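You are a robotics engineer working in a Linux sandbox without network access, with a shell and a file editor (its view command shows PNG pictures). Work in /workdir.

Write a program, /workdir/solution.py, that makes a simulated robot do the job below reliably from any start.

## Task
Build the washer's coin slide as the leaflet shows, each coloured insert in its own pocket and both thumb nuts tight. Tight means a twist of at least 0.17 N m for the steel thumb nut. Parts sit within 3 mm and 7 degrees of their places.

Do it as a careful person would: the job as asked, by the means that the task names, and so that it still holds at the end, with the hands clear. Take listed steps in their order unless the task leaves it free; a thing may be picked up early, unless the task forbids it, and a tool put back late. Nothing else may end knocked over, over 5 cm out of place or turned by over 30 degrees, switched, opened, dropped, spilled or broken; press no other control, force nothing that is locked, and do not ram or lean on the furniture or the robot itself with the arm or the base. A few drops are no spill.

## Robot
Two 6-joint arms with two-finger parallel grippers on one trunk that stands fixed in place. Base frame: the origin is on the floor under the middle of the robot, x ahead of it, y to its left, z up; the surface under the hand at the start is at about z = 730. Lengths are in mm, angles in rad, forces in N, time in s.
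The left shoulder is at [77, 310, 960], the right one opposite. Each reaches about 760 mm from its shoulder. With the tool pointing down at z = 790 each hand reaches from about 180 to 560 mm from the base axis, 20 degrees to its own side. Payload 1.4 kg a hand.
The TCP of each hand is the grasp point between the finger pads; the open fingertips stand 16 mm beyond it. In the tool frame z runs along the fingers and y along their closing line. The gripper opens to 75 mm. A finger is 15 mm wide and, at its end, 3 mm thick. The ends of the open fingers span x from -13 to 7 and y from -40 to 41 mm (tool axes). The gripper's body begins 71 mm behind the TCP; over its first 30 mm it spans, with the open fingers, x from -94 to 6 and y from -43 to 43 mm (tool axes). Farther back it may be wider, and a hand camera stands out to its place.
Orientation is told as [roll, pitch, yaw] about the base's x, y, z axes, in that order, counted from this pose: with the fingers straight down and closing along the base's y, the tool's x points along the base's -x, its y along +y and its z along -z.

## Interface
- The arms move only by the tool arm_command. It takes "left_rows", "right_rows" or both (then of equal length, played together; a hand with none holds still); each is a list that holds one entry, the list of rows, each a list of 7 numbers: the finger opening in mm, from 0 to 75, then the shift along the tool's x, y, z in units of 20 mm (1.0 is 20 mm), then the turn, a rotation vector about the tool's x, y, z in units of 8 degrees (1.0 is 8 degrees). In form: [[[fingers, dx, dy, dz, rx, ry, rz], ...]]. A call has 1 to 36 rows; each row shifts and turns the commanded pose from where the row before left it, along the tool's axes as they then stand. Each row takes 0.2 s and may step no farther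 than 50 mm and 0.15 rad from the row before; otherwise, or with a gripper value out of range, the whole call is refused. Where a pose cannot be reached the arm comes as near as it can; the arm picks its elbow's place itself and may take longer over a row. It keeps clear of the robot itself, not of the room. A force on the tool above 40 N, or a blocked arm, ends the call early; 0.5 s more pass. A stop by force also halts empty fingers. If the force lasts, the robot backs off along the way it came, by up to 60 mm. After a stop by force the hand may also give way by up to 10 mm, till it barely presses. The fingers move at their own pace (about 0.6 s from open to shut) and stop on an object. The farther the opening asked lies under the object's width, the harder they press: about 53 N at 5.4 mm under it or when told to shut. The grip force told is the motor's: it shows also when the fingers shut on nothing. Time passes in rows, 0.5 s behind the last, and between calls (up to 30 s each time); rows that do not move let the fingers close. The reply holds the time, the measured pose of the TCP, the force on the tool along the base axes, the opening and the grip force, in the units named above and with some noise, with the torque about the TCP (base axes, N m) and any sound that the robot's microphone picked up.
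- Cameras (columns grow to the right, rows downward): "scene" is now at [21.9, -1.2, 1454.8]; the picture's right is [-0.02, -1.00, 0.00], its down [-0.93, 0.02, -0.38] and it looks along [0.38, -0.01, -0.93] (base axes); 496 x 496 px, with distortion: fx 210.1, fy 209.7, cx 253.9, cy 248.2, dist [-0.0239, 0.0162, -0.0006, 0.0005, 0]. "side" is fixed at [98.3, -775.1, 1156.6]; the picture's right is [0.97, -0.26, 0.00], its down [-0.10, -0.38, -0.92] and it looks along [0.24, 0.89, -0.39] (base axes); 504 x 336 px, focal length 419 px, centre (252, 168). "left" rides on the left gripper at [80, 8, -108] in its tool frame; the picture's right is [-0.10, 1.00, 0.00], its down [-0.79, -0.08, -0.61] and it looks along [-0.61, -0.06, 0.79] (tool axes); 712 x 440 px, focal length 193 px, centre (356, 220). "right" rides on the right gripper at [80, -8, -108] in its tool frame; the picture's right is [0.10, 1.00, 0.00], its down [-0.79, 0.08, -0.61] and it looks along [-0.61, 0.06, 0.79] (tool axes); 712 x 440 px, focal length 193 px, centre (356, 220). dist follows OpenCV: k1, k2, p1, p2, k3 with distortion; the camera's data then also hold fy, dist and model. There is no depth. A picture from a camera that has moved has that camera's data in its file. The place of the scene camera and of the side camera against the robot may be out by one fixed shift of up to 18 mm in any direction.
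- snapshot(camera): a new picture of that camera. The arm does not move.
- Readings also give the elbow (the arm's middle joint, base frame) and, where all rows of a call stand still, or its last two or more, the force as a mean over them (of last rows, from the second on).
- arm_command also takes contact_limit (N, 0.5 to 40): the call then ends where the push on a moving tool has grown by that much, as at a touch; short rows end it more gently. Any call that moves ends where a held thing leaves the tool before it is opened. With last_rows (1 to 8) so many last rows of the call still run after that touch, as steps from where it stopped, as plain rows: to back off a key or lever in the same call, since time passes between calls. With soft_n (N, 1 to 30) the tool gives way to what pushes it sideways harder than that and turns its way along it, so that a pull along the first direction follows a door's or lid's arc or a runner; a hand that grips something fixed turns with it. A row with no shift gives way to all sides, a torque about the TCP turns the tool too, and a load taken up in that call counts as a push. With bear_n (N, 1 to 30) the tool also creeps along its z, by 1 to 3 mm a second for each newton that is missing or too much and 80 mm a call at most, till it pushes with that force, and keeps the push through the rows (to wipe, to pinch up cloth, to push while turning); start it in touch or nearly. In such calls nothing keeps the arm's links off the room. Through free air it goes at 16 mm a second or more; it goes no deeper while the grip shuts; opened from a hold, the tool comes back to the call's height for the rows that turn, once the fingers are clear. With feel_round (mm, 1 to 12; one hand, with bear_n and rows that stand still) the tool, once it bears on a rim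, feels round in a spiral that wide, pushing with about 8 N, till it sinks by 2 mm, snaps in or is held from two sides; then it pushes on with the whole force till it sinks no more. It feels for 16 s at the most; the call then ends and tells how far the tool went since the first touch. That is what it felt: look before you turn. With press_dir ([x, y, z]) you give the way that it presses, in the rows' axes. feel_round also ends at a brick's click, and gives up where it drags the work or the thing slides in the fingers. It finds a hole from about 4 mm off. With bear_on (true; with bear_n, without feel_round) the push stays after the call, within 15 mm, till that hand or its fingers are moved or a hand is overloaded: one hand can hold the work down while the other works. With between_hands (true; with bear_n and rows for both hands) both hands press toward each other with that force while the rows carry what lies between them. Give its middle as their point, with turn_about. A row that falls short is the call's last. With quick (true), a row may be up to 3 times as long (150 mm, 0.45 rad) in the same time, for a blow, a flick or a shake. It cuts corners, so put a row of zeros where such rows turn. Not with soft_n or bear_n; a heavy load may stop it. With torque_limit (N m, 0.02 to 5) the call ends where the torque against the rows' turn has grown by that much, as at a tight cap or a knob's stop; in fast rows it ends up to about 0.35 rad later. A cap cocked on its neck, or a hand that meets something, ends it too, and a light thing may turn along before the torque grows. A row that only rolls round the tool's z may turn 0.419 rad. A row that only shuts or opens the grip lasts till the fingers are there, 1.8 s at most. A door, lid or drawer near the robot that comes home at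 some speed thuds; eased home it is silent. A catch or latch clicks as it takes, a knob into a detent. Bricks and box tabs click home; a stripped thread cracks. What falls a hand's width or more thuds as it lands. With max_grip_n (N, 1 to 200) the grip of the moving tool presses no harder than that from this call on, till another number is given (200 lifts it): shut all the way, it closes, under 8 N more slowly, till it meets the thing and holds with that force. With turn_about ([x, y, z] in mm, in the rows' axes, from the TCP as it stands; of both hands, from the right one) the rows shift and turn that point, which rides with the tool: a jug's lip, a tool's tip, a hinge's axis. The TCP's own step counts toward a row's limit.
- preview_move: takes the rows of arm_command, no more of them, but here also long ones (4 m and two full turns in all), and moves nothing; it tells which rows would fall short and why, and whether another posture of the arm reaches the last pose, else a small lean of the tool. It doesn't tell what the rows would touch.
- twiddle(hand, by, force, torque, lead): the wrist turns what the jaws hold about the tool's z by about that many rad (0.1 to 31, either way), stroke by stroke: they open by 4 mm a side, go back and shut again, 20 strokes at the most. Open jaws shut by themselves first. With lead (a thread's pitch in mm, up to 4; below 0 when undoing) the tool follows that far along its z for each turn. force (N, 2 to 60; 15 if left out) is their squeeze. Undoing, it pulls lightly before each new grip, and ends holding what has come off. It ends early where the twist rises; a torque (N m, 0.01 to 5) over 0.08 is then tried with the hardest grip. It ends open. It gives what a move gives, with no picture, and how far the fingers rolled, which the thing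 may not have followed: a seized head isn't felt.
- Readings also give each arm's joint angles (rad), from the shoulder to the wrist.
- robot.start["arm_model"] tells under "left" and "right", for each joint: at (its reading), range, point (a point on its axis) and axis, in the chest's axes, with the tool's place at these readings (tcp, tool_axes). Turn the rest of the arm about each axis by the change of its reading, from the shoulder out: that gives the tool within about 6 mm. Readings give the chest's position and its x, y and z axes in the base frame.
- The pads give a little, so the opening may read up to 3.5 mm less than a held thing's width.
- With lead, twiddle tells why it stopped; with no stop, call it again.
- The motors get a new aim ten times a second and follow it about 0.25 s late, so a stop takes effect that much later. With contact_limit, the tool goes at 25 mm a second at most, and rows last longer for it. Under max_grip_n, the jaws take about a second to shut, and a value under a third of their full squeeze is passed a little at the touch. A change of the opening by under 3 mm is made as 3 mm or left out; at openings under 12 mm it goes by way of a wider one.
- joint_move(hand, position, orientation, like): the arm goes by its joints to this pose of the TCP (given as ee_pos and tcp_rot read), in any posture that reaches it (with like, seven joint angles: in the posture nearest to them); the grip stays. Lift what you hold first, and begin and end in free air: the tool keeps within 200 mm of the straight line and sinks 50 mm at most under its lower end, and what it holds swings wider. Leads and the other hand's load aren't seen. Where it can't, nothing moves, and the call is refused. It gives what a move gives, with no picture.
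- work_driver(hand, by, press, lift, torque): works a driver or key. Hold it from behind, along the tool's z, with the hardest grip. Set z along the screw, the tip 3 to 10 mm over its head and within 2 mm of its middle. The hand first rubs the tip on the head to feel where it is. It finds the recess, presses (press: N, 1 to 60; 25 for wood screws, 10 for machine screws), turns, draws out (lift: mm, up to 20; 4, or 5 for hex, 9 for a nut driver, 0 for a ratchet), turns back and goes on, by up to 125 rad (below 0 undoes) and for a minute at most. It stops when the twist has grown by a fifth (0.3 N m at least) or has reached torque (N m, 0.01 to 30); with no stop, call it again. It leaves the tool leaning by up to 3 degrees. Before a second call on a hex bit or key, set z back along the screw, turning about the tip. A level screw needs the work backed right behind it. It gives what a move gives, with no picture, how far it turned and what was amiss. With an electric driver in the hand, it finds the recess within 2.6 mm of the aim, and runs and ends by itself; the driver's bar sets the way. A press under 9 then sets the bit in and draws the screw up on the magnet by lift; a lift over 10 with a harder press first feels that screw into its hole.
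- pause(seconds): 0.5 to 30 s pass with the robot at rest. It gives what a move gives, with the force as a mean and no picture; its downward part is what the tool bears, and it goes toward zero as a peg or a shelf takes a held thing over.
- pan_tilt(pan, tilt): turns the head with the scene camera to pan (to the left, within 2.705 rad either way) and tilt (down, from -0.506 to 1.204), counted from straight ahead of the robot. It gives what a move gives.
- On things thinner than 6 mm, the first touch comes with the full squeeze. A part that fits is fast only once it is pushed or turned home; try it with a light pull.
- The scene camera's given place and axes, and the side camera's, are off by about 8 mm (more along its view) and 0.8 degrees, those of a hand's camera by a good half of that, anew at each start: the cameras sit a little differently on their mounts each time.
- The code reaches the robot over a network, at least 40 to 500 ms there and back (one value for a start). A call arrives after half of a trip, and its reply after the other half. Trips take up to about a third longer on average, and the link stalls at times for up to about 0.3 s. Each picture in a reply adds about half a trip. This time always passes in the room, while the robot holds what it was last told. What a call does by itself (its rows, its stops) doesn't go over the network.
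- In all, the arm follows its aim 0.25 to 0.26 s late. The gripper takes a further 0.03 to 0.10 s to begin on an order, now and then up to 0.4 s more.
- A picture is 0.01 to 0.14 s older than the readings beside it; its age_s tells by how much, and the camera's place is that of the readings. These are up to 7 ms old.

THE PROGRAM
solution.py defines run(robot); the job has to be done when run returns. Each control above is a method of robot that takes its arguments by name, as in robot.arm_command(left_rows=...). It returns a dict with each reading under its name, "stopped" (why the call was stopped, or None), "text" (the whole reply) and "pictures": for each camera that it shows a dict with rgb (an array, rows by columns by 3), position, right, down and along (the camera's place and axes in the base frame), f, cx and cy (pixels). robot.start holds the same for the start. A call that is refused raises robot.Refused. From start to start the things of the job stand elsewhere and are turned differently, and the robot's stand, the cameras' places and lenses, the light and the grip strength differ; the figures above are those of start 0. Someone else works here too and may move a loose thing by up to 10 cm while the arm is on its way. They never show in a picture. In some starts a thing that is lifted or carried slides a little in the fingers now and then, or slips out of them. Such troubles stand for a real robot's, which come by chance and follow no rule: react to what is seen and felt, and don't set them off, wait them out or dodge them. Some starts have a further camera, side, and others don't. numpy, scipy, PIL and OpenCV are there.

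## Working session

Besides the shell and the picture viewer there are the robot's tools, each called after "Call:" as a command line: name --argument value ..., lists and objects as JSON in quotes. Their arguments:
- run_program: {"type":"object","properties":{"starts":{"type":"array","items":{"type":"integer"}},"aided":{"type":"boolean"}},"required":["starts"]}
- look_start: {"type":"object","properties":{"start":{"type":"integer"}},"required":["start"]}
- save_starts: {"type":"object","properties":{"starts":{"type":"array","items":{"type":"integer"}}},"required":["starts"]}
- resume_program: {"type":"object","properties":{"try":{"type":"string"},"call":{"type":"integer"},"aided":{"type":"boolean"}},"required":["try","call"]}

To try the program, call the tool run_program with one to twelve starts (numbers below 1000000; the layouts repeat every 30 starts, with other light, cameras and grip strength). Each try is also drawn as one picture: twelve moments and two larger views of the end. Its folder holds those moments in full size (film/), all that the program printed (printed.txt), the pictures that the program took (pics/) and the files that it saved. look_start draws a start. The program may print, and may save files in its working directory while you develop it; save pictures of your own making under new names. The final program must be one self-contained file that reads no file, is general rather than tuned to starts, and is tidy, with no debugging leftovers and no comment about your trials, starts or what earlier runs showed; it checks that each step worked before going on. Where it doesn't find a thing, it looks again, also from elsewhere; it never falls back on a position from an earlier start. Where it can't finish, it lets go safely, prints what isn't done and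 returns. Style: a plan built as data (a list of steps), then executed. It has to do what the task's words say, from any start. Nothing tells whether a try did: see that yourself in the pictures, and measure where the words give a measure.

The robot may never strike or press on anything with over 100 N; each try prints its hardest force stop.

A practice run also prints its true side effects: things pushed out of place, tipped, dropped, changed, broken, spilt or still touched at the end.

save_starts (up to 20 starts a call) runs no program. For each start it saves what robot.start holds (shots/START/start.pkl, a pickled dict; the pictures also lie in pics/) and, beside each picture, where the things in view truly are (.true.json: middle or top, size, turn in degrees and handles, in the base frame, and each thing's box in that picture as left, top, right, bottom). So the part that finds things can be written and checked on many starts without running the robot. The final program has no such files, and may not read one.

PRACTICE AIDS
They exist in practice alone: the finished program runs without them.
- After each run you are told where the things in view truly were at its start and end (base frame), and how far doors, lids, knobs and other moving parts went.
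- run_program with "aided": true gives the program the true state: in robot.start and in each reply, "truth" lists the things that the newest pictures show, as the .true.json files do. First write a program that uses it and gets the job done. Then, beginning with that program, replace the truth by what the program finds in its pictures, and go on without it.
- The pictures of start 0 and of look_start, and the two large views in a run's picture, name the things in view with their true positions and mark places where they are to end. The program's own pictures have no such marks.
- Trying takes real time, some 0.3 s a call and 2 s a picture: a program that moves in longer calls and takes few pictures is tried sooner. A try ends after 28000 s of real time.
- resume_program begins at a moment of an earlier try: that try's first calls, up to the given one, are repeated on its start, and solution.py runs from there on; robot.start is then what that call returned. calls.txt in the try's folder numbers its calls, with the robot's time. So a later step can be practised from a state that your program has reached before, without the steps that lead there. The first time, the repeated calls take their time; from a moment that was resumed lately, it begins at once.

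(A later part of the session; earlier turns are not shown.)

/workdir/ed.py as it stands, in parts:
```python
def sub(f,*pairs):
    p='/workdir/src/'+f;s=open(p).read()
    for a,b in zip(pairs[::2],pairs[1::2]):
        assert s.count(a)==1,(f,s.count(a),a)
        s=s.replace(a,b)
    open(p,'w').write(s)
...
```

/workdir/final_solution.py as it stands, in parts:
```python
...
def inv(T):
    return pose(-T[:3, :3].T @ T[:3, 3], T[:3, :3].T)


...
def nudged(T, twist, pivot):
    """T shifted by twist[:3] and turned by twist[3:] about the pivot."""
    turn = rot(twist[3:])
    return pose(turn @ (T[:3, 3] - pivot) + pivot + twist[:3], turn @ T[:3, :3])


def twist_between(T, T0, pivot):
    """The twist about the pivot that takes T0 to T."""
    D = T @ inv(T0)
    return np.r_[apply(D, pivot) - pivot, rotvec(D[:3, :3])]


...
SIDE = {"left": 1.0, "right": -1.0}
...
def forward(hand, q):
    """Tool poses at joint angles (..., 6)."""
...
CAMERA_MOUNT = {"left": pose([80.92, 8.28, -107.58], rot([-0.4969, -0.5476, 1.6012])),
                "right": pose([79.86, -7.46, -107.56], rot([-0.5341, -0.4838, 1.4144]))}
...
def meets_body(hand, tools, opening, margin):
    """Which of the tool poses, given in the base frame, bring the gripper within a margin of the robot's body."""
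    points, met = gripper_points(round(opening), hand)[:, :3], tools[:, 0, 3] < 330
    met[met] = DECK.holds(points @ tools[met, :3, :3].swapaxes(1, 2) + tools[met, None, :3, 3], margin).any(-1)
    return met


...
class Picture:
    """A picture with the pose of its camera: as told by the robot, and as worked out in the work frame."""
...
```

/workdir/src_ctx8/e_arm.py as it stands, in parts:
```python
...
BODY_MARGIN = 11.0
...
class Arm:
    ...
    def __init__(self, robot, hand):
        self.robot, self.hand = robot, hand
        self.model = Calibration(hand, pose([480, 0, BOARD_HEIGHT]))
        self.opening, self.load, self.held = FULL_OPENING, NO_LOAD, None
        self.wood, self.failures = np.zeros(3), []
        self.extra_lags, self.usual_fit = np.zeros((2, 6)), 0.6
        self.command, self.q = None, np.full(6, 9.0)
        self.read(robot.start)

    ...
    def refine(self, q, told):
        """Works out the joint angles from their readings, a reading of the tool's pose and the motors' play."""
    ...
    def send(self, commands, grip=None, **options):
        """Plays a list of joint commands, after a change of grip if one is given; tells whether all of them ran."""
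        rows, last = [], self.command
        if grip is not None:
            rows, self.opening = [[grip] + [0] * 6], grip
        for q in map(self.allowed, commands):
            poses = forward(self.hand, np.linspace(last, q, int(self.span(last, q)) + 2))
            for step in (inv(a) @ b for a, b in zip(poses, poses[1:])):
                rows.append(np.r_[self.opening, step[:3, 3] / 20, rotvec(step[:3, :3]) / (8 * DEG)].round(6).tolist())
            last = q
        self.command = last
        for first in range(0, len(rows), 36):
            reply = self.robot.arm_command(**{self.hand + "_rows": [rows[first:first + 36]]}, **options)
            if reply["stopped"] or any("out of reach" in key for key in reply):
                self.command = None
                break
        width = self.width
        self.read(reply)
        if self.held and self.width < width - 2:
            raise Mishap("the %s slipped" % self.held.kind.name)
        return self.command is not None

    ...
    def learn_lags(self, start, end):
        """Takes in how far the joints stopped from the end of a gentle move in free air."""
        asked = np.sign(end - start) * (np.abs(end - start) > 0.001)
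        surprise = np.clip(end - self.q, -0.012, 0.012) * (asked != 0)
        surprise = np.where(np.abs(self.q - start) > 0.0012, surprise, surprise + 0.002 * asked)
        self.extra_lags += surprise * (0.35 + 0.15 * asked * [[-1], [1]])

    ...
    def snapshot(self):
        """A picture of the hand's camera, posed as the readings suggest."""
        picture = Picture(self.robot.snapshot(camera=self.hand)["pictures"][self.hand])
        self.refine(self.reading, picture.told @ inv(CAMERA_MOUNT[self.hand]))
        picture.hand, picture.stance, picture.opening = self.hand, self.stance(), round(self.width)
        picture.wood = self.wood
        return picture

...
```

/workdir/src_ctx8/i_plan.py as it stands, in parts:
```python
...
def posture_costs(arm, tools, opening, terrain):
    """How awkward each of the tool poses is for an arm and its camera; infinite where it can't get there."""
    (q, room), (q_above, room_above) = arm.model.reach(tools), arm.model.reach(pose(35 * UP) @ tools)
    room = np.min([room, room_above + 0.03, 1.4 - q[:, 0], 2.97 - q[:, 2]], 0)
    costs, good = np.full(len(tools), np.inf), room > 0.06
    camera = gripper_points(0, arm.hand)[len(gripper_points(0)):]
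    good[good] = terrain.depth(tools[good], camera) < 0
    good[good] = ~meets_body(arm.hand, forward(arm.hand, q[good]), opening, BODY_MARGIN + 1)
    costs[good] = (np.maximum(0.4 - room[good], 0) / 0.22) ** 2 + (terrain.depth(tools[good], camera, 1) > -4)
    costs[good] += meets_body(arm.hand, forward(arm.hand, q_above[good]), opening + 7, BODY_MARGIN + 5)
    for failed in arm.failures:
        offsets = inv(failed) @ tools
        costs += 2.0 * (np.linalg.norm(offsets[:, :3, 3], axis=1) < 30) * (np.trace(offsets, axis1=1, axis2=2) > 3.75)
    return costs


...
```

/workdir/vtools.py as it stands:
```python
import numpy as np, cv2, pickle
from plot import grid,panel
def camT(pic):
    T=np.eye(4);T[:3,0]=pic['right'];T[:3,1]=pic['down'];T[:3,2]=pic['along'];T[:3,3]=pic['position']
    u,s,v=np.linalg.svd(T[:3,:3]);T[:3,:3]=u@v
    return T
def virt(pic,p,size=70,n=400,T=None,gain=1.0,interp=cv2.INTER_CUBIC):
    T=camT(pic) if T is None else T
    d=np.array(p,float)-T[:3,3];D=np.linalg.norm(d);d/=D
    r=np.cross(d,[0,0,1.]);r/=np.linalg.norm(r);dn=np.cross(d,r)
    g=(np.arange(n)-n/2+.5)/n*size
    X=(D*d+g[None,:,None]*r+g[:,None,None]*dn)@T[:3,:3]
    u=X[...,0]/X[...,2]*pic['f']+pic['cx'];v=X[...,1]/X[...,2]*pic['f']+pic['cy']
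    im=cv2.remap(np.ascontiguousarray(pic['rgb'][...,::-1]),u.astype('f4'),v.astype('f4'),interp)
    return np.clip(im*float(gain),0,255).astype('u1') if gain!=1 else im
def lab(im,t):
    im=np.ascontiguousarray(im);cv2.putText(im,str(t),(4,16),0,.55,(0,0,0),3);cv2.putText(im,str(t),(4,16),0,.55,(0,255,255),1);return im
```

```bash
cd /workdir && cat src/d_vision.py; ls runs | tail -40; cat replay.py tiles.py
```

```text
# ---------------------------------------------------------------- pictures

class Picture:
    """A picture with the pose of its camera: as told by the robot, and as worked out in the work frame."""

    numbers = itertools.count()

    def __init__(self, data):
        self.number = next(self.numbers)
        self.rgb = np.ascontiguousarray(data["rgb"])
        self.focal = np.array([data["f"], data.get("fy", data["f"])], float)
        self.centre = np.array([data["cx"], data["cy"]]) - 0.5
        self.distortion = data.get("dist")
        u, _, v = np.linalg.svd(np.column_stack([data["right"], data["down"], data["along"]]))
        self.told = pose(data["position"], u @ v)
        self.pose = self.told
        self.free = np.ones(self.rgb.shape[:2], np.uint8)
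        self.thin_edges, self.wood = None, np.zeros(3)

    def pixels(self, local):
        """Where points given in the camera's own axes show."""
        flat = local[..., :2] / np.maximum(local[..., 2:], 1.0)
        if self.distortion is not None:
            r2 = np.minimum((flat * flat).sum(-1, keepdims=True), 3.0)
            flat = flat * (1 + self.distortion[0] * r2 + self.distortion[1] * r2 * r2)
        return flat * self.focal + self.centre

    def project(self, points):
        return self.pixels((points - self.pose[:3, 3]) @ self.pose[:3, :3])

    def shows(self, pixels):
        return pick(self.free, pixels, cv2.INTER_NEAREST) > 0

    def around(self, point, radius):
        """The cut-out that shows a ball about the point, with its scale there in pixels per mm."""
        cut = copy.copy(self)
        corners = self.project(point + radius * np.array(list(product((-1, 1), repeat=3))))
        size = np.array(self.rgb.shape[1::-1])
        low = np.clip(corners.min(0) - 6, 0, size - 12).astype(int)
        high = np.clip(corners.max(0) + 6, low + 12, size).astype(int)
        cut.rgb, cut.free = (np.ascontiguousarray(a[low[1]:high[1], low[0]:high[0]]) for a in (self.rgb, self.free))
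        cut.centre, cut.thin_edges = self.centre - low, None
        cut.scale = self.focal[0] / max((point - self.pose[:3, 3]) @ self.pose[:3, 2], 60)
        return cut

    def tints(self, pixels):
        """Redness, blueness and brightness at the pixels, against the board's wood."""
        r, g, b = np.moveaxis(np.log(pick(self.rgb, pixels).astype(np.float32) + 10), -1, 0)
        return np.stack([r - g, b - g, g], -1) - self.wood

    def grain(self, blur):
        """Twice the direction across the picture's edges, as two channels, smeared over blur pixels."""
        if self.thin_edges is None:
            image = cv2.GaussianBlur(np.sqrt(255 * self.rgb.astype(np.float32) + 2000), (0, 0), 0.7)
            gx, gy = (cv2.Sobel(image, -1, dx, 1 - dx, scale=0.125) for dx in (1, 0))
            doubled = np.dstack([(gx * gx - gy * gy).sum(2), 2 * (gx * gy).sum(2)])
            size, angle = cv2.cartToPolar(doubled[..., 0].copy(), doubled[..., 1].copy())
            rows, columns = np.indices(size.shape, np.float32)
            dx, dy = np.cos(angle / 2), np.sin(angle / 2)
            ridge = np.all([size >= cv2.remap(size, columns + s * dx, rows + s * dy, cv2.INTER_LINEAR)
                            for s in (-1, 1)], 0)
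            self.thin_edges = (doubled * (ridge * self.free / (size + 25))[..., None]).astype(np.float16)
        return cv2.GaussianBlur(self.thin_edges.astype(np.float32), (0, 0), blur) * (2.5 * blur)

    def mask(self, bodies, margin):
        """Rules out the parts of the picture that bodies, posed in the camera's axes, fill."""
        self.free = np.zeros_like(self.free)
        self.free[margin:-margin, margin:-margin] = 1
        for shape, T in bodies:
            for _, corners, _, _ in shape.solids:
                fill(self.free, self, apply(T, corners), margin)


def fill(image, picture, corners, margin, nearest=8.0):
    """Blanks what a convex solid covers; its corners are in the camera's axes."""
    ahead, behind = corners[corners[:, 2] >= nearest], corners[corners[:, 2] < nearest]
    if len(ahead):
        cuts = [a + (b - a) * (a[2] - nearest) / (a[2] - b[2]) for a in ahead for b in behind]
        outline = cv2.convexHull(np.round(picture.pixels(np.vstack([ahead] + cuts))).astype(np.int32))
        cv2.fillConvexPoly(image, outline, 0)
        cv2.polylines(image, [outline], True, 0, 2 * margin + 1)


def pick(image, pixels, interpolation=cv2.INTER_LINEAR):
    """The image's values at pixels (..., 2); zero outside it."""
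    flat = np.asarray(pixels, np.float32).reshape(-1, 2)
    padded = np.zeros((len(flat) // 256 + 1, 256, 2), np.float32)
    padded.reshape(-1, 2)[:len(flat)] = flat
    values = np.concatenate([cv2.remap(image, padded[i:i + 16384], None, interpolation)
                             for i in range(0, len(padded), 16384)])
    return values.reshape((-1,) + image.shape[2:])[:len(flat)].reshape(np.shape(pixels)[:-1] + image.shape[2:])


class Outline:
    """The bits of a body's edges that one picture shows."""

    def __init__(self, picture, shape, T, others=(), reach=np.inf):
        eye = picture.pose[:3, 3]
        rows = shape.seen_from(apply(inv(T), eye))
        points = apply(T, rows[:, :3])
        keep = picture.shows(picture.project(points)) & (np.linalg.norm(points - eye, axis=1) < reach)
        for other, place in others:
            back = inv(place)
            keep[keep] = ~other.hides(apply(back, points[keep]), apply(back, eye), 0.7)
        self.picture, self.rows, self.share = picture, rows[keep], keep.mean()

    def template(self, T):
        """The bits of edge as points, with the grain that each should lie on, weighted by its length."""
        points = apply(T, self.rows[:, :3])
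        along = (self.picture.project(points + 0.1 * self.rows[:, 3:6] @ T[:3, :3].T) - self.picture.project(points)) * 10
        x, y = unit(along).T
        return points, np.c_[y * y - x * x, -2 * x * y] * np.linalg.norm(along, axis=1, keepdims=True) * self.rows[:, 6:7]

    def measure(self, T, pivot, spread):
        """Looks for the edges near where they should be.

        Gives the pixels that each bit moves per unit of a twist of the body, how far off it is, its weight,
        and the length of edge that it stands for."""
        picture, camera = self.picture, self.picture.pose
        points = apply(T, self.rows[:, :3])
        local = (points - camera[:3, 3]) @ camera[:3, :3]
        pixels = picture.pixels(local)
        along = (picture.pixels(local + 0.1 * self.rows[:, 3:6] @ T[:3, :3].T @ camera[:3, :3]) - pixels) * 10
        extent = np.minimum(1.0, np.linalg.norm(along, axis=1) * self.rows[:, 6] / 2.5) * self.rows[:, 7]
        along = unit(along)
        normal = np.c_[-along[:, 1], along[:, 0]]
        offset, strength = nearest_edge(picture.rgb, pixels, normal, along, spread)
        depth = np.maximum(local[:, 2:], 1.0)
        slope = np.c_[normal, -(normal * local[:, :2]).sum(1, keepdims=True) / depth] * picture.focal[0] / depth
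        slope = slope @ camera[:3, :3].T
        weight = extent * np.minimum(strength / 20, 1) / (1 + (offset / (1.5 * spread)) ** 2) ** 2
        return np.c_[slope, np.cross(points - pivot, slope)], offset, weight, extent


def nearest_edge(rgb, pixels, normal, along, spread):
    """Offset along the normal, and strength, of the likeliest step in colour near each pixel."""
    reach = math.ceil(max(2.5, 2.5 * spread))
    offsets = np.arange(-reach - 1, reach + 1.1, 0.5)
    line = pixels[:, None] + offsets[:, None] * normal[:, None]
    profile = sum(pick(rgb, line + s * along[:, None], cv2.INTER_CUBIC).astype(np.float32) for s in (-0.9, 0, 0.9))
    step = np.linalg.norm(profile[:, 2:] - profile[:, :-2], axis=2) / 3
    middle, offsets = step[:, 1:-1], offsets[2:-2]
    peak = (middle > step[:, 2:]) & (middle >= step[:, :-2]) & (middle > 5)
    score = peak * np.sqrt(middle) * np.exp(-0.5 * (offsets / (1.3 * spread)) ** 2)
    rows, best = np.arange(len(pixels)), score.argmax(1)
    a, b, c = step[rows, best], step[rows, best + 1], step[rows, best + 2]
    found = score[rows, best] > 0
    return found * (offsets[best] + 0.25 * (a - c) / np.minimum(a - 2 * b + c, -1e-6)), found * b


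EDGE_NOISE = 0.9


def edge_equations(sightings, pivot, spread):
    """Normal equations of a twist that all the (outline, pose) pairs share, and the share of edge that fits."""
    J, offset, weight, extent = (np.concatenate(x) for x in
                                 zip(*(outline.measure(T, pivot, spread) for outline, T in sightings)))
    weighted = J.T * weight / max(EDGE_NOISE, spread) ** 2 / (1 + weight.sum() / len(sightings) / 150)
    return weighted @ J, weighted @ offset, (weight.sum() + 5) / (extent.sum() + 14)


def spreads(widest):
    """Search widths in pixels, narrowing from the widest."""
    return [s for s in (8, 6, 4.5, 3.3, 2.4, 1.7, 1.2) if s <= widest] + [0.9, 0.6, 0.6]


def align_camera(picture, bodies, others, expected, doubt):
    """Moves the picture's camera so that the bodies' edges fit; doubt is the covariance of its expected pose."""
    pivot, prior = picture.pose[:3, 3].copy(), np.linalg.inv(doubt)
    for k, spread in enumerate(spreads(np.clip(2 * pixel_doubt(picture, doubt), 1.7, 3.3))):
        if k == 0 or (k % 3 == 0 and spread > 1):
            sightings = [(Outline(picture, shape, T, others + [b for b in bodies if b[1] is not T], 480), T)
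                         for shape, T in bodies]
        H, b, fit = edge_equations(sightings, pivot, spread)
        step = np.linalg.solve(H + prior, -b - prior @ twist_between(picture.pose, expected, pivot))
        picture.pose = nudged(picture.pose, step, pivot)
    return H, -b - H @ step, fit


RANDOM = np.random.default_rng(0)


def climb(score, spread, rounds=14, count=300):
    """Random search for the vector that scores best, from zero, first within about the given spread."""
    mean, root = np.zeros(len(spread)), np.diag(spread)
    for _ in range(rounds):
        tried = mean + RANDOM.standard_normal((count, len(spread))) @ root.T
        scores = score(tried)
        elite = tried[np.argsort(-scores)[:count // 8]]
        root = np.linalg.cholesky(0.75 * np.cov(elite.T) + 0.25 * root @ root.T)
        mean = elite.mean(0)
    return mean, scores.max()


def twisted(points, twists, pivot):
    """The points under each of the twists."""
    turns = Rotation.from_rotvec(twists[:, 3:]).as_matrix().astype(np.float32)
    return (points - pivot).astype(np.float32) @ turns.swapaxes(1, 2) + (pivot + twists[:, None, :3]).astype(np.float32)


# ---------------------------------------------------------------- finding the board

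def inside(points, bounds, margin=0.0):
    x, y = points[..., 0], points[..., 1]
    return (x > bounds[0] + margin) & (x < bounds[1] - margin) & (y > bounds[2] + margin) & (y < bounds[3] - margin)


def board_pattern():
    """Points on the table, the board and the housing, with how warm and how green each should look."""
    coarse = np.array(list(product(np.arange(-251, 160, 17.0), np.arange(-436, 390, 17.0), [0.0])))
    fine = np.array(list(product(np.arange(-75, 76, 10.0), np.arange(-152, 125, 10.0), [7.9])))
    points = np.vstack([coarse[~inside(coarse, PLINTH, -15)], fine])
    board, plinth, steel = inside(points, BOARD), inside(points, PLINTH), inside(points, HOUSING)
    points[:, 2] = np.select([steel, plinth, board], [FLOOR_Z, 7.9, 0], TABLE_Z)
    return points, np.c_[board & ~plinth, plinth & ~steel].astype(np.float32)


def match_board(picture, twists):
    """How well the colours of the board's pattern, under each twist of the work frame, agree with the picture."""
    if not hasattr(picture, "hues"):
        r, g, b = np.log(cv2.GaussianBlur(picture.rgb.astype(np.float32), (0, 0), 1.5) + 12).transpose(2, 0, 1)
        picture.hues = np.dstack([r - b, np.maximum(g - r - np.median(g - r), 0), picture.free.astype(np.float32)])
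    points, expected = board_pattern()
    seen = pick(picture.hues, picture.project(twisted(points, twists, np.zeros(3))))
    weight = seen[..., 2:] / (seen[..., 2:].sum(1, keepdims=True) + 1e-6)
    a, b = (x - (weight * x).sum(1, keepdims=True) for x in (seen[..., :2], expected))
    agreement = (weight * a * b).sum(1) / np.sqrt((weight * a * a).sum(1) * (weight * b * b).sum(1) + 1e-9)
    return agreement @ [0.7, 0.3] * np.minimum(seen[..., 2].mean(1) * 5, 1)


def locate_board(picture):
    """Pose of the work frame in the base frame, from the head's picture, and how well it agrees."""
    picture.pose = pose([-480, 0, -BOARD_HEIGHT]) @ picture.told
    grid = np.array(list(product(range(-200, 201, 25), range(-350, 351, 25), [0], [0], [0], (-0.2, 0, 0.2))), float)
    best = grid[np.concatenate([match_board(picture, part) for part in np.array_split(grid, 6)]).argmax()]
    step, agreement = climb(lambda v: match_board(picture, best + v @ LEVEL), [15, 15, 0.08], 8, 120)
    return pose([480, 0, BOARD_HEIGHT]) @ nudged(np.eye(4), best + step @ LEVEL, np.zeros(3)), agreement


def pixel_doubt(picture, doubt):
    return picture.focal[0] * math.sqrt(np.trace(doubt[:3, :3]) / 220 ** 2 + np.trace(doubt[3:, 3:])) / 1.6


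def rough_camera_pose(picture, doubt):
    """Brings a hand camera's pose near enough for the edges to be fitted."""
    start, root, found = picture.pose, np.linalg.cholesky(doubt), np.zeros(6)
    lever = np.eye(6)
    lever[:3, 3:] = np.cross(np.eye(3), -start[:3, 3]).T
    to_twist, width = -(lever @ root).T, pixel_doubt(picture, doubt)
    for blur in (b for b in (9.0, 4.5, 2.2) if b < width):
        points, expected = Outline(picture, FIXTURE, np.eye(4), reach=480).template(np.eye(4))
        keep = slice(None, None, len(points) // 400 + 1)
        points, expected, grain, now = points[keep], expected[keep], picture.grain(blur), found
        expected = (expected / (np.linalg.norm(expected, axis=1).sum() + 1e-9)).astype(np.float32).ravel()

        def score(v):
            seen = np.clip(pick(grain, picture.project(twisted(points, v @ to_twist, np.zeros(3)))), -1, 1)
            hues = match_board(picture, v @ to_twist) if blur > 8 else 0
            return seen.reshape(len(v), -1) @ expected + hues - 0.004 * ((now + v) ** 2).sum(1)

        step = climb(score, np.full(6, min(1.0, 3 * blur / width)), 12, 240)[0]
        found = found + step
        picture.pose = inv(nudged(np.eye(4), step @ to_twist, np.zeros(3))) @ picture.pose


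def locate_fingers(pictures, mount, opening):
    """Where the camera truly sits on the gripper, from the still outline of the fingers in several pictures."""
    blend = copy.copy(pictures[0])
    grey = np.mean([p.rgb.mean(2) for p in pictures], 0)
    blend.rgb = np.repeat(np.sqrt(255 * grey).astype(np.uint8)[..., None], 3, 2)
    blend.pose, blend.free = mount, np.ones_like(blend.free)
    outline = Outline(blend, gripper_shape(opening), np.eye(4))
    outline.rows = gripper_shape(opening).edges
    points, pivot = outline.rows[:, :3], mount[:3, 3]
    along = unit(blend.project(points + outline.rows[:, 3:6]) - blend.project(points))
    outward = np.c_[along[:, 1], -along[:, 0]] * -np.sign(points[:, 1:2])
    tips = np.where(points[:, 2] > 11, 3.0, 1.0)
    spread, found = np.r_[[5.0] * 3, [0.008] * 3], np.zeros(6)
    for blur, share in ((3.0, 1.0), (1.0, 0.3)):
        image = cv2.GaussianBlur(np.log(grey + 5).astype(np.float32), (0, 0), blur)

        def score(v):
            pixels = blend.project(twisted(points, -found - v, pivot))
            contrast = pick(image, pixels + blur * outward) - pick(image, pixels - blur * outward)
            return contrast @ tips / tips.sum() - 0.002 * (((found + v) / spread) ** 2).sum(1)

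        found = found + climb(score, share * spread)[0]
    blend.pose, prior = nudged(mount, found, pivot), np.diag(spread ** -2)
    for width in spreads(1.2):
        H, b, fit = edge_equations([(outline, np.eye(4))], pivot, width)
        step = np.linalg.solve(H + prior, -b - prior @ twist_between(blend.pose, mount, pivot))
        blend.pose = nudged(blend.pose, step, pivot)
    return twist_between(blend.pose, mount, pivot), H, fit
013_start10
013_start7
013_start8
013_start9
014_start1
014_start3
014_start5
014_start8
015_start2
015_start8
016_start2
016_start8
017_start0
017_start10
017_start11
017_start12
017_start13
017_start14
017_start15
017_start2
017_start4
017_start6
017_start7
017_start9
018_start2
018_start6
019_start2
019_start6
020_start12
020_start14
020_start2
021_start12
022_start14
022_start2
023_start31
023_start35
024_start18
024_start22
024_start24
024_start28
from lib import *
def raw(run):
    out=[]
    for f in sorted(glob.glob(f'runs/{run}/pics/*.png'),key=lambda f:int(os.path.basename(f).split('_')[0])):
        n,c=os.path.basename(f)[:-4].split('_');out.append((int(n),c,f))
    return out
def data(f):
    d=json.load(open(f[:-4]+'.json'));d['rgb']=cv2.imread(f)[...,::-1];return d
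def handpic(b,c,f):
    p=Picture(data(f));a=b.arms[c=='right'];q=inverse(c,p.told@inv(CAMERA_MOUNT[c]))[0]
    p.hand,p.stance,p.opening,p.wood=c,a.model.stance(q,NO_LOAD),75,a.wood;return p
def bench(run):
    R=raw(run);b=Bench.__new__(Bench);b.plan=PLAN;b.parts,b.phantoms,b.pictures,b.obstacles,b.printed,b.arms=[],[],[],UNEXPLORED,[],[]
    for h in SIDE:
        a=Arm.__new__(Arm);a.hand=h;a.load=NO_LOAD;a.held=None;a.failures=[];a.usual_fit=.6;a.wood=np.zeros(3);b.arms.append(a)
    sc=[f for n,c,f in R if c=='scene'][-1];it=iter([x for x in R if x[0]>0 and x[1] in SIDE])
    class Rb:
        start={'pictures':{'scene':data(sc)}}
        def snapshot(s,camera): return s.start
    b.robot=Rb();b.park=lambda a:None;b.tour=lambda a,v:[handpic(b,*next(it)[1:]) for _ in v]
    g=Bench.explore.__globals__;old=g['choose_views'];g['choose_views']=lambda a,t,p,k,count,l:[0]*count
    b.discover=lambda *a:None
    b.explore();g['choose_views']=old;del b.discover,b.park,b.tour,b.robot;return b
if __name__=='__main__':
    b=bench(sys.argv[1]);print([round(p.fit,2) for p in b.pictures],b.obstacles[0][1][:3,3])
    b.discover(SCATTER,b.pictures,[(PLATE,np.r_[HOLDER,21])]);print([k.name for k in b.missing()]);terr=b.terrain();ims=[]
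    for k,c,yaw,tl in true_parts(int(sys.argv[1].split('start')[1])%30):
        ps=[p for p in b.parts if p.kind is k and np.linalg.norm(p.middle()-c)<8]
        if not ps or ps[0].fit<.3:
            t=b.terrain(*ps);P=best_pictures(b.pictures,c,t,6);p=Closeup(k,P,c,16,b.bodies(*ps),t,[]).search()
            pl=Clues(b.pictures,SCATTER,b.bodies(*ps),b.printed,t).places(k,t);d=np.linalg.norm((pl-c)[:,:2],axis=1)
            print(k.name,c,'found',[q.fit for q in ps],'aimed',p.fit,p.edge_fit,p.tint,[(int(k),round(d[k])) for k in np.flatnonzero(d<28)][:3])
            ims+=[zoomed(q,[p.body()],c,70,200) for q in (P*6)[:6]]
    grid(ims,6,'v/a.png')
def cached(run):
    f=f'runs/{run}/bench.pkl'
    if not os.path.exists(f):
        b=bench(run)
        for p in b.pictures: p.__dict__.pop('hues',None)
        b.plan=None;b.L=b.obstacles[0][1];b.obstacles=None;pickle.dump(b,open(f,'wb'))
    b=pickle.load(open(f,'rb'));b.plan=PLAN;b.obstacles=[(LEAFLET,b.L)];return b
import sys,pickle,cv2,numpy as np
# tiles.py RUN first last [words]
d=pickle.load(open(f'/workdir/runs/{sys.argv[1]}/log.pkl','rb'));a,b=map(int,sys.argv[2:4]);w=sys.argv[4:]
ims=[cv2.imdecode(im,1) for n,k,im in d['tiles'] if a<=n<=b and (not w or k in w)][:40];n=8
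g=np.zeros((200*((len(ims)+n-1)//n),200*min(n,len(ims)),3),'u1')
for k,i in enumerate(ims): g[k//n*200:k//n*200+200,k%n*200:k%n*200+200]=i
cv2.imwrite('/workdir/v/a.png',g)
```

```bash
cd /workdir && cp -r src src_ctx9 && cat > e4.py <<'EOF'
from ed import *
# A
sub('e_arm.py','''        self.wood, self.failures = np.zeros(3), []
''','''        self.wood, self.failures, self.told_mounts = np.zeros(3), [], []
''',
'''        self.refine(self.reading, picture.told @ inv(CAMERA_MOUNT[self.hand]))
''','''        mount, origin = CAMERA_MOUNT[self.hand], np.zeros(3)
        self.told_mounts.append(twist_between(inv(forward(self.hand, self.reading)) @ picture.told, mount, origin))
        self.refine(self.reading, picture.told @ inv(nudged(mount, np.median(self.told_mounts, 0), origin)))
''',
# B
'''        self.command, self.q = None, np.full(6, 9.0)
''','''        self.command, self.diverted, self.q = None, False, np.full(6, 9.0)
''',
'''        self.command = last
''','''        self.command, self.diverted = last, not np.allclose(last, commands[-1])
''',
'''        asked = np.sign(end - start) * (np.abs(end - start) > 0.001)
''','''        asked = np.sign(end - start) * (np.abs(end - start) > 0.001) * (not self.diverted)
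''')
sub('i_plan.py','''    costs[good] += meets_body(arm.hand, forward(arm.hand, q_above[good]), opening + 7, BODY_MARGIN + 5)
''','''    for poses, margin in product(forward(arm.hand, np.array([q[good], q_above[good]])), (5, 10)):
        costs[good] += meets_body(arm.hand, poses, opening + 4, BODY_MARGIN + margin)
''')
EOF
python e4.py; cat > t65.py <<'EOF'
from lib import *
from replay import data
for r in ['024_start18','024_start24','024_start22','024_start28']:
    d=pickle.load(open(f'runs/{r}/log.pkl','rb')) if os.path.exists(f'runs/{r}/log.pkl') else None
    s=int(r.split('start')[1]);st=pickle.load(open(f'shots/{s}/start.pkl','rb'))
    for k,h in enumerate(SIDE):
        q=np.array(st[h+'_joint angles'])[[0,1,3,4,5,6]];p=Picture(st['pictures'][h]);M=CAMERA_MOUNT[h]
        print(r,h,twist_between(inv(forward(h,q))@p.told,M,M[:3,3])*[1,1,1,57,57,57],d and d['models'][k]['errors'][6:12]*[1,1,1,57,57,57],p.focal)
EOF
export OMP_NUM_THREADS=1 OPENBLAS_NUM_THREADS=1; python t65.py; cat t63.py
```

```text
024_start18 left [ 0.21 -0.11  0.1   0.07 -0.06 -0.06] [ 5.65  2.34 -6.89 -0.24  0.17 -0.42] [193. 193.]
024_start18 right [-4.02  0.57  5.79  0.02 -0.    0.07] [ 10.74  -4.3  -10.5    0.03   0.44   0.14] [193. 193.]
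024_start24 left [-0.02  0.19 -0.03  0.01  0.06 -0.02] [1.93 2.5  1.1  0.04 0.04 0.02] [193. 193.]
024_start24 right [ 1.41 -0.11  1.41  0.03 -0.05  0.01] [-4.5   4.22 -3.34 -0.59 -0.29  0.17] [193. 193.]
024_start22 left [ 0.3  -0.17  0.03 -0.07  0.07  0.15] [ 3.64  0.34 -0.2   0.22 -0.05  0.13] [193. 193.]
024_start22 right [-0.29  0.11 -0.21 -0.1  -0.04  0.09] [-1.77  4.02  3.07  0.29  0.02  0.03] [193. 193.]
024_start28 left [-0.06 -0.53  0.02  0.05 -0.01  0.03] None [193. 193.]
024_start28 right [ 0.2   0.03  0.07  0.09 -0.02  0.17] None [193. 193.]
import glob,re,sys
for r in sys.argv[1:]:
    L=open(f'{r}/notes.txt').read().splitlines();cur=None;out=[]
    for l in L:
        w=l.split()
        if len(w)<2: continue
        if '28' in r and int(w[0])>540: break
        if w[1]=='MOVE':
            cur=[' '.join(w[2:5])[:22],l.split('[')[-1][:5],'True True' in l,[]];out.append(cur)
        if w[1]=='hover': h=l.split('[')[1].split('|')[0]
        if w[1]=='down' and cur: cur[3].append(h+' > '+l.split('[')[1].split('|')[0])
    print(r,[len(c[3]) for c in out if c[2]])
    for c in out:
        if c[2] and len(c[3])>1: print('  ',c[0],c[1],' | '.join(c[3][:9]))
```

```bash
cd /workdir && cat > t65.py <<'EOF'
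from lib import *
for r in sorted(glob.glob('runs/01[4-9]*/log.pkl')+glob.glob('runs/02*/log.pkl')):
    try: d=pickle.load(open(r,'rb'))
    except Exception as e: continue
    if 'models' in d: print(r[5:-8],*[d['models'][k]['errors'][6:9]@CAMERA_MOUNT[h][:3,:3] for k,h in enumerate(SIDE)])
EOF
export OMP_NUM_THREADS=1 OPENBLAS_NUM_THREADS=1; python t65.py; python t63.py runs/023* runs/024*
```

```text
014_start1 [3.55 3.22 5.35] [-0.6  -2.22 -0.98]
014_start3 [ 2.77 -4.21 -2.46] [ 0.99 -2.08 -4.48]
014_start5 [0.02 4.29 0.95] [ 4.48 -2.19  7.17]
014_start8 [ 6.39 -6.58 -3.5 ] [ 0.94 -4.4  -1.65]
017_start0 [-4.71  0.01  1.31] [-1.85 -4.96 -2.06]
017_start10 [-0.11 -1.85  7.74] [-1.57 -0.18 -8.7 ]
017_start11 [-2.35 -2.09  9.34] [ 5.03 -6.25  4.42]
017_start12 [-4.91 -4.42  7.31] [-0.96 -2.35 -3.39]
017_start13 [ 3.57 -1.87  3.54] [ 3.12  1.74 -1.49]
017_start14 [ 2.4  -0.19  2.89] [ 1.24 -0.91  2.05]
017_start15 [ 0.95 -2.12 14.82] [ 3.63 -4.61 -0.2 ]
017_start2 [ 5.34 -4.17 10.02] [-3.83  1.07 -9.49]
017_start4 [ 3.01 -4.52 -3.86] [-0.92  3.29  2.27]
017_start6 [0.88 1.51 5.15] [-2.11 -3.76 -1.78]
017_start7 [-1.23 -3.06  3.08] [2.69 1.29 6.14]
017_start9 [ 0.26 -0.12  6.81] [ 5.36 -1.66  5.49]
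018_start2 [ 5.53 -4.01  9.95] [-3.75  0.82 -9.33]
018_start6 [1.08 1.55 5.25] [-2.29 -3.81 -1.9 ]
019_start2 [ 5.32 -3.55  9.78] [-3.82  0.72 -9.17]
019_start6 [1.15 1.25 5.25] [-2.17 -3.84 -1.58]
020_start12 [-4.98 -3.79  6.74] [-1.53 -3.37 -3.22]
020_start14 [2.22 1.14 2.6 ] [ 1.14 -0.46  1.62]
020_start2 [ 6.19 -2.7   9.12] [-3.8   1.07 -9.34]
022_start14 [2.28 1.47 2.02] [ 1.21 -0.81  1.5 ]
022_start2 [ 6.43 -2.72  9.09] [-3.87  1.33 -9.49]
024_start18 [ 1.78 -0.4  -9.03] [ -3.22  -2.35 -15.11]
024_start22 [-0.02 -2.77 -2.4 ] [ 3.82 -0.18  3.75]
024_start24 [ 2.3  -2.38 -0.45] [3.76 5.91 0.35]
runs/023_start31 [1, 1, 0, 1, 1, 1, 1, 1, 1, 1, 3, 1, 1, 1, 1, 1, 1, 0, 1]
   blue insert right -0.50 0.3 0.2 0.8 > -1.8 -1.1 0.2 | 0.5 -0.3 -0.2 > -0.3 -0.4 1.0 | -0.2 0.3 -1.4 > 0.3 -0.2 4.9
runs/023_start35 [1, 1, 1, 1, 1, 1, 1, 1, 2, 2, 1, 1, 1, 3, 1, 1, 0, 1, 1]
   black insert right -0.71 0.3 0.3 0.4 > -2.3 -1.8 0.1 | 0.0 -0.3 0.3 > -0.2 -0.4 6.7
   yellow insert right -0.50 0.1 -0.4 -1.5 > -0.9 -0.4 1.7 | -0.0 -0.4 -1.6 > 0.3 0.6 6.3
   black insert right -0.38 0.5 -0.4 -0.1 > -3.0 -2.1 1.1 | -0.0 -0.1 0.2 > -2.9 -2.0 1.1 | -0.2 -0.3 0.8 > -1.5 0.6 9.1
runs/024_start18 [1, 1, 1, 3, 10, 3, 9, 0, 0, 1, 1, 1, 1, 8, 1, 2, 5, 8, 3, 1, 1, 2, 5]
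   guide roller left 0.13  -0.2 -0.6 0.2 > -0.4 0.8 1.4 | -0.4 0.6 -0.9 > -1.6 2.6 -1.0 | -0.1 0.6 -0.1 > 0.3 -0.2 5.6
   coin carrier right -0.00 -2.1 -0.6 3.9 > -3.2 -3.5 0.9 | -3.2 -0.7 2.8 > -1.6 -3.0 0.9 | -2.4 -0.4 3.8 > -3.2 -2.3 0.9 | -1.9 -0.1 3.3 > -2.1 -6.7 0.8 | -3.4 0.9 3.9 > -2.4 -2.1 1.0 | -2.4 -0.5 3.3 > -3.3 -6.2 0.9 | -2.1 -0.5 4.1 > -3.1 -1.5 1.4 | -2.1 -1.0 3.7 > -3.3 -3.8 0.9 | -1.6 0.9 3.1 > -2.2 -2.9 1.2
   coin carrier right 0.00  1.5 -3.9 4.7 > 0.5 -5.1 1.0 | -0.4 -1.7 4.3 > -1.2 -6.0 1.1 | 1.1 -3.9 4.9 > -1.2 -7.1 8.8
   ratchet bar right -0.87 -3.5 -0.3 -2.2 > -3.7 -0.7 -5.5 | -4.0 -0.7 -2.1 > -5.0 1.8 -4.8 | -3.6 1.8 -1.3 > -3.9 1.6 -5.1 | -4.7 1.6 -1.3 > -4.7 1.8 -4.8 | -2.9 1.2 -0.9 > -3.2 1.3 -4.7 | -4.7 1.0 -1.0 > -5.5 1.2 -5.0 | -4.9 2.6 -1.1 > -8.7 2.5 -7.7 | -8.5 1.3 -4.4 > -10.0 -0.7 -8.3 | 3.0 -0.7 3.5 > -1.1 0.3 3.0
   yellow insert right 0.00  -2.1 -0.7 4.0 > -2.0 -0.7 0.1 | -2.1 -0.8 4.1 > -1.9 -0.2 0.1 | -1.4 -0.1 4.0 > -2.2 -0.6 0.2 | -2.6 -0.6 4.1 > -2.6 -0.7 0.1 | -2.6 -0.9 4.1 > -2.6 -0.9 0.1 | -3.4 -0.6 4.0 > -2.1 -0.5 0.1 | -1.7 -0.2 4.0 > -1.9 -0.5 -0.0 | -2.2 -0.6 4.9 > -0.9 0.1 9.0
   green insert right 0.38  0.0 -0.5 4.3 > -3.2 -2.7 1.5 | 0.5 -0.1 4.4 > 0.1 0.8 11.2
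   yellow insert right -0.87 -7.0 0.7 -3.2 > -6.0 -0.6 2.8 | -5.7 -0.4 -3.8 > -6.0 -0.3 2.9 | -6.9 0.7 -2.5 > -4.3 -1.0 2.8 | -5.6 0.4 -2.7 > -5.5 -0.5 2.7 | -5.6 1.0 -2.1 > -6.9 -0.1 3.1
   yellow insert right -0.13 -3.6 -1.5 3.6 > -3.1 -1.1 0.8 | -2.6 2.7 4.7 > -5.9 0.9 0.7 | -2.7 0.0 1.1 > -5.9 -1.8 0.9 | -2.9 -0.6 1.8 > -1.8 -0.3 1.0 | -1.8 -0.7 3.0 > -4.4 2.1 0.9 | -2.1 -1.1 4.2 > -2.5 -1.0 1.1 | -2.0 -0.8 3.8 > -1.1 0.2 1.3 | -1.9 -0.6 3.4 > -2.9 -0.9 10.2
   black insert right -0.87 -4.8 -0.2 -3.3 > -5.6 -1.3 2.0 | -4.8 0.8 -2.9 > -6.4 0.8 2.4 | -5.6 -0.6 -1.5 > -3.5 0.9 5.6
   thumb nut right 0.00  -4.0 1.7 3.1 > -4.4 1.7 0.4 | -2.8 -0.8 4.4 > -2.0 -0.1 6.5
   price plate right -0.26 -4.6 1.5 3.8 > -4.9 2.1 1.2 | -5.0 1.9 2.5 > -4.6 1.5 1.4 | -5.0 2.2 2.8 > -5.9 1.2 1.4 | -5.2 -1.6 1.5 > -5.7 2.1 2.5 | -5.3 2.1 0.4 > -7.2 -0.2 9.2
runs/024_start22 [1, 1, 1, 1, 8, 1, 1, 1, 5, 3, 2, 1, 1, 4, 1, 2, 1, 1]
   coin carrier right -0.61 0.1 -0.4 2.2 > -2.2 -2.7 0.7 | -0.5 -0.4 1.8 > -2.8 -1.4 0.6 | 0.4 0.1 -1.6 > -2.7 -1.6 0.6 | 0.2 -0.1 1.8 > -3.0 -1.5 0.7 | -0.1 0.5 -1.1 > -2.7 -2.9 0.8 | -0.2 -0.5 0.4 > -3.2 -2.3 0.8 | -0.2 0.1 -1.7 > -3.3 -1.5 0.7 | -0.3 -0.0 -0.4 > -0.8 -0.1 6.0
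   black insert left -0.61 0.6 -0.4 -1.8 > -2.9 2.0 0.1 | 0.5 -0.0 0.5 > -0.2 0.5 1.1 | -0.3 0.2 -1.9 > -2.4 1.7 0.1 | 0.5 0.5 -0.4 > -0.9 1.0 1.6 | 0.4 -0.0 -1.3 > 1.1 0.0 7.5
   yellow insert right -0.71 0.3 0.0 0.6 > -3.0 -1.7 0.8 | 0.6 0.2 -0.4 > -0.5 -0.4 2.3 | 0.0 -0.1 -0.8 > -0.4 -0.3 5.5
   blue insert right -0.71 0.6 0.1 -0.3 > -1.6 -0.7 1.6 | -0.2 -0.4 -1.9 > -0.5 -0.3 6.9
   black insert right -0.50 0.3 -0.3 0.9 > -1.1 -0.6 1.5 | 0.6 0.0 -0.8 > -1.1 -0.7 1.5 | 0.0 -0.2 0.0 > -1.2 -0.9 1.2 | -0.3 0.2 0.5 > -0.6 -0.6 3.0
   thumb nut left -0.50 0.4 -0.1 1.5 > -2.4 1.2 -0.4 | 0.5 0.1 -0.7 > 0.1 -0.0 5.5
runs/024_start24 [1, 4, 1, 5, 1, 2, 1, 1, 1, 1, 1, 4, 2, 1, 12, 1, 1, 1, 1, 1]
   guide roller left -0.61 0.4 -0.5 0.1 > -0.1 0.2 2.5 | 0.1 0.1 -1.9 > -1.3 1.1 -0.3 | 0.5 -0.2 1.4 > -1.3 1.1 -0.3 | -0.3 0.2 0.0 > -0.3 -0.6 8.9
   guide roller left -0.79 0.2 -0.1 0.9 > -1.9 1.2 0.5 | -0.5 0.3 0.1 > -1.2 0.8 1.3 | 0.5 -0.4 -0.8 > -1.3 0.3 2.0 | -0.6 0.4 -1.1 > -2.0 0.4 1.8 | 0.4 0.0 -0.7 > -0.0 -0.6 6.9
   ratchet bar right -0.50 1.3 0.8 4.7 > -2.1 -1.6 -0.5 | 0.4 0.5 2.3 > 0.4 -0.0 8.5
   blue insert left -0.71 0.1 -0.2 0.9 > -2.3 2.0 0.2 | -0.1 -0.2 1.4 > -2.9 2.7 0.2 | -0.2 0.5 -1.0 > -3.3 2.4 0.2 | -0.2 0.1 -1.2 > 0.6 0.1 5.6
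   green insert right -0.26 1.0 0.3 1.7 > 1.8 0.6 0.0 | 2.0 0.4 2.7 > -0.7 0.1 7.0
   black insert right -0.26 0.7 0.3 2.4 > 0.2 -0.2 -1.6 | 1.2 0.7 1.5 > 1.4 0.6 -1.6 | 1.2 0.3 2.0 > -2.1 -0.8 -1.5 | 0.5 0.6 1.9 > 0.7 0.5 -1.4 | 0.6 0.2 1.7 > 0.1 -0.1 -1.6 | 0.6 0.3 0.9 > -0.2 -0.3 -1.6 | 0.6 0.5 2.3 > -1.2 -0.9 -1.6 | 0.5 0.3 0.4 > -1.8 -0.8 -1.6 | 0.6 0.3 0.2 > -1.1 -0.5 -1.6
runs/024_start28 [1, 2, 1, 1, 3, 1, 1, 1, 0, 1, 1, 1, 1, 8]
   guide roller left 0.26  0.5 -0.2 -1.5 > -4.1 2.9 -0.9 | 0.3 -0.2 -0.2 > -0.1 0.2 3.6
   coin carrier left -0.00 0.0 0.2 0.4 > 0.3 -0.0 1.0 | 0.6 -0.5 -1.2 > -1.6 0.7 0.2 | -0.3 -0.4 1.0 > 0.2 -2.1 8.2
   yellow insert left -0.38 -0.3 0.4 -1.6 > -2.3 1.7 -0.1 | -0.4 -0.3 0.2 > -1.8 1.1 -0.0 | 0.2 -0.4 0.2 > -2.1 1.4 -0.0 | -0.4 -0.5 0.3 > -2.2 1.2 0.0 | -0.6 0.2 -0.2 > -1.6 0.9 0.0 | -0.5 0.4 0.8 > -1.4 1.0 0.1 | -0.1 -0.3 -0.4 > -1.2 0.4 0.1 | -0.6 -0.2 1.2 > -0.9 0.3 6.0
```

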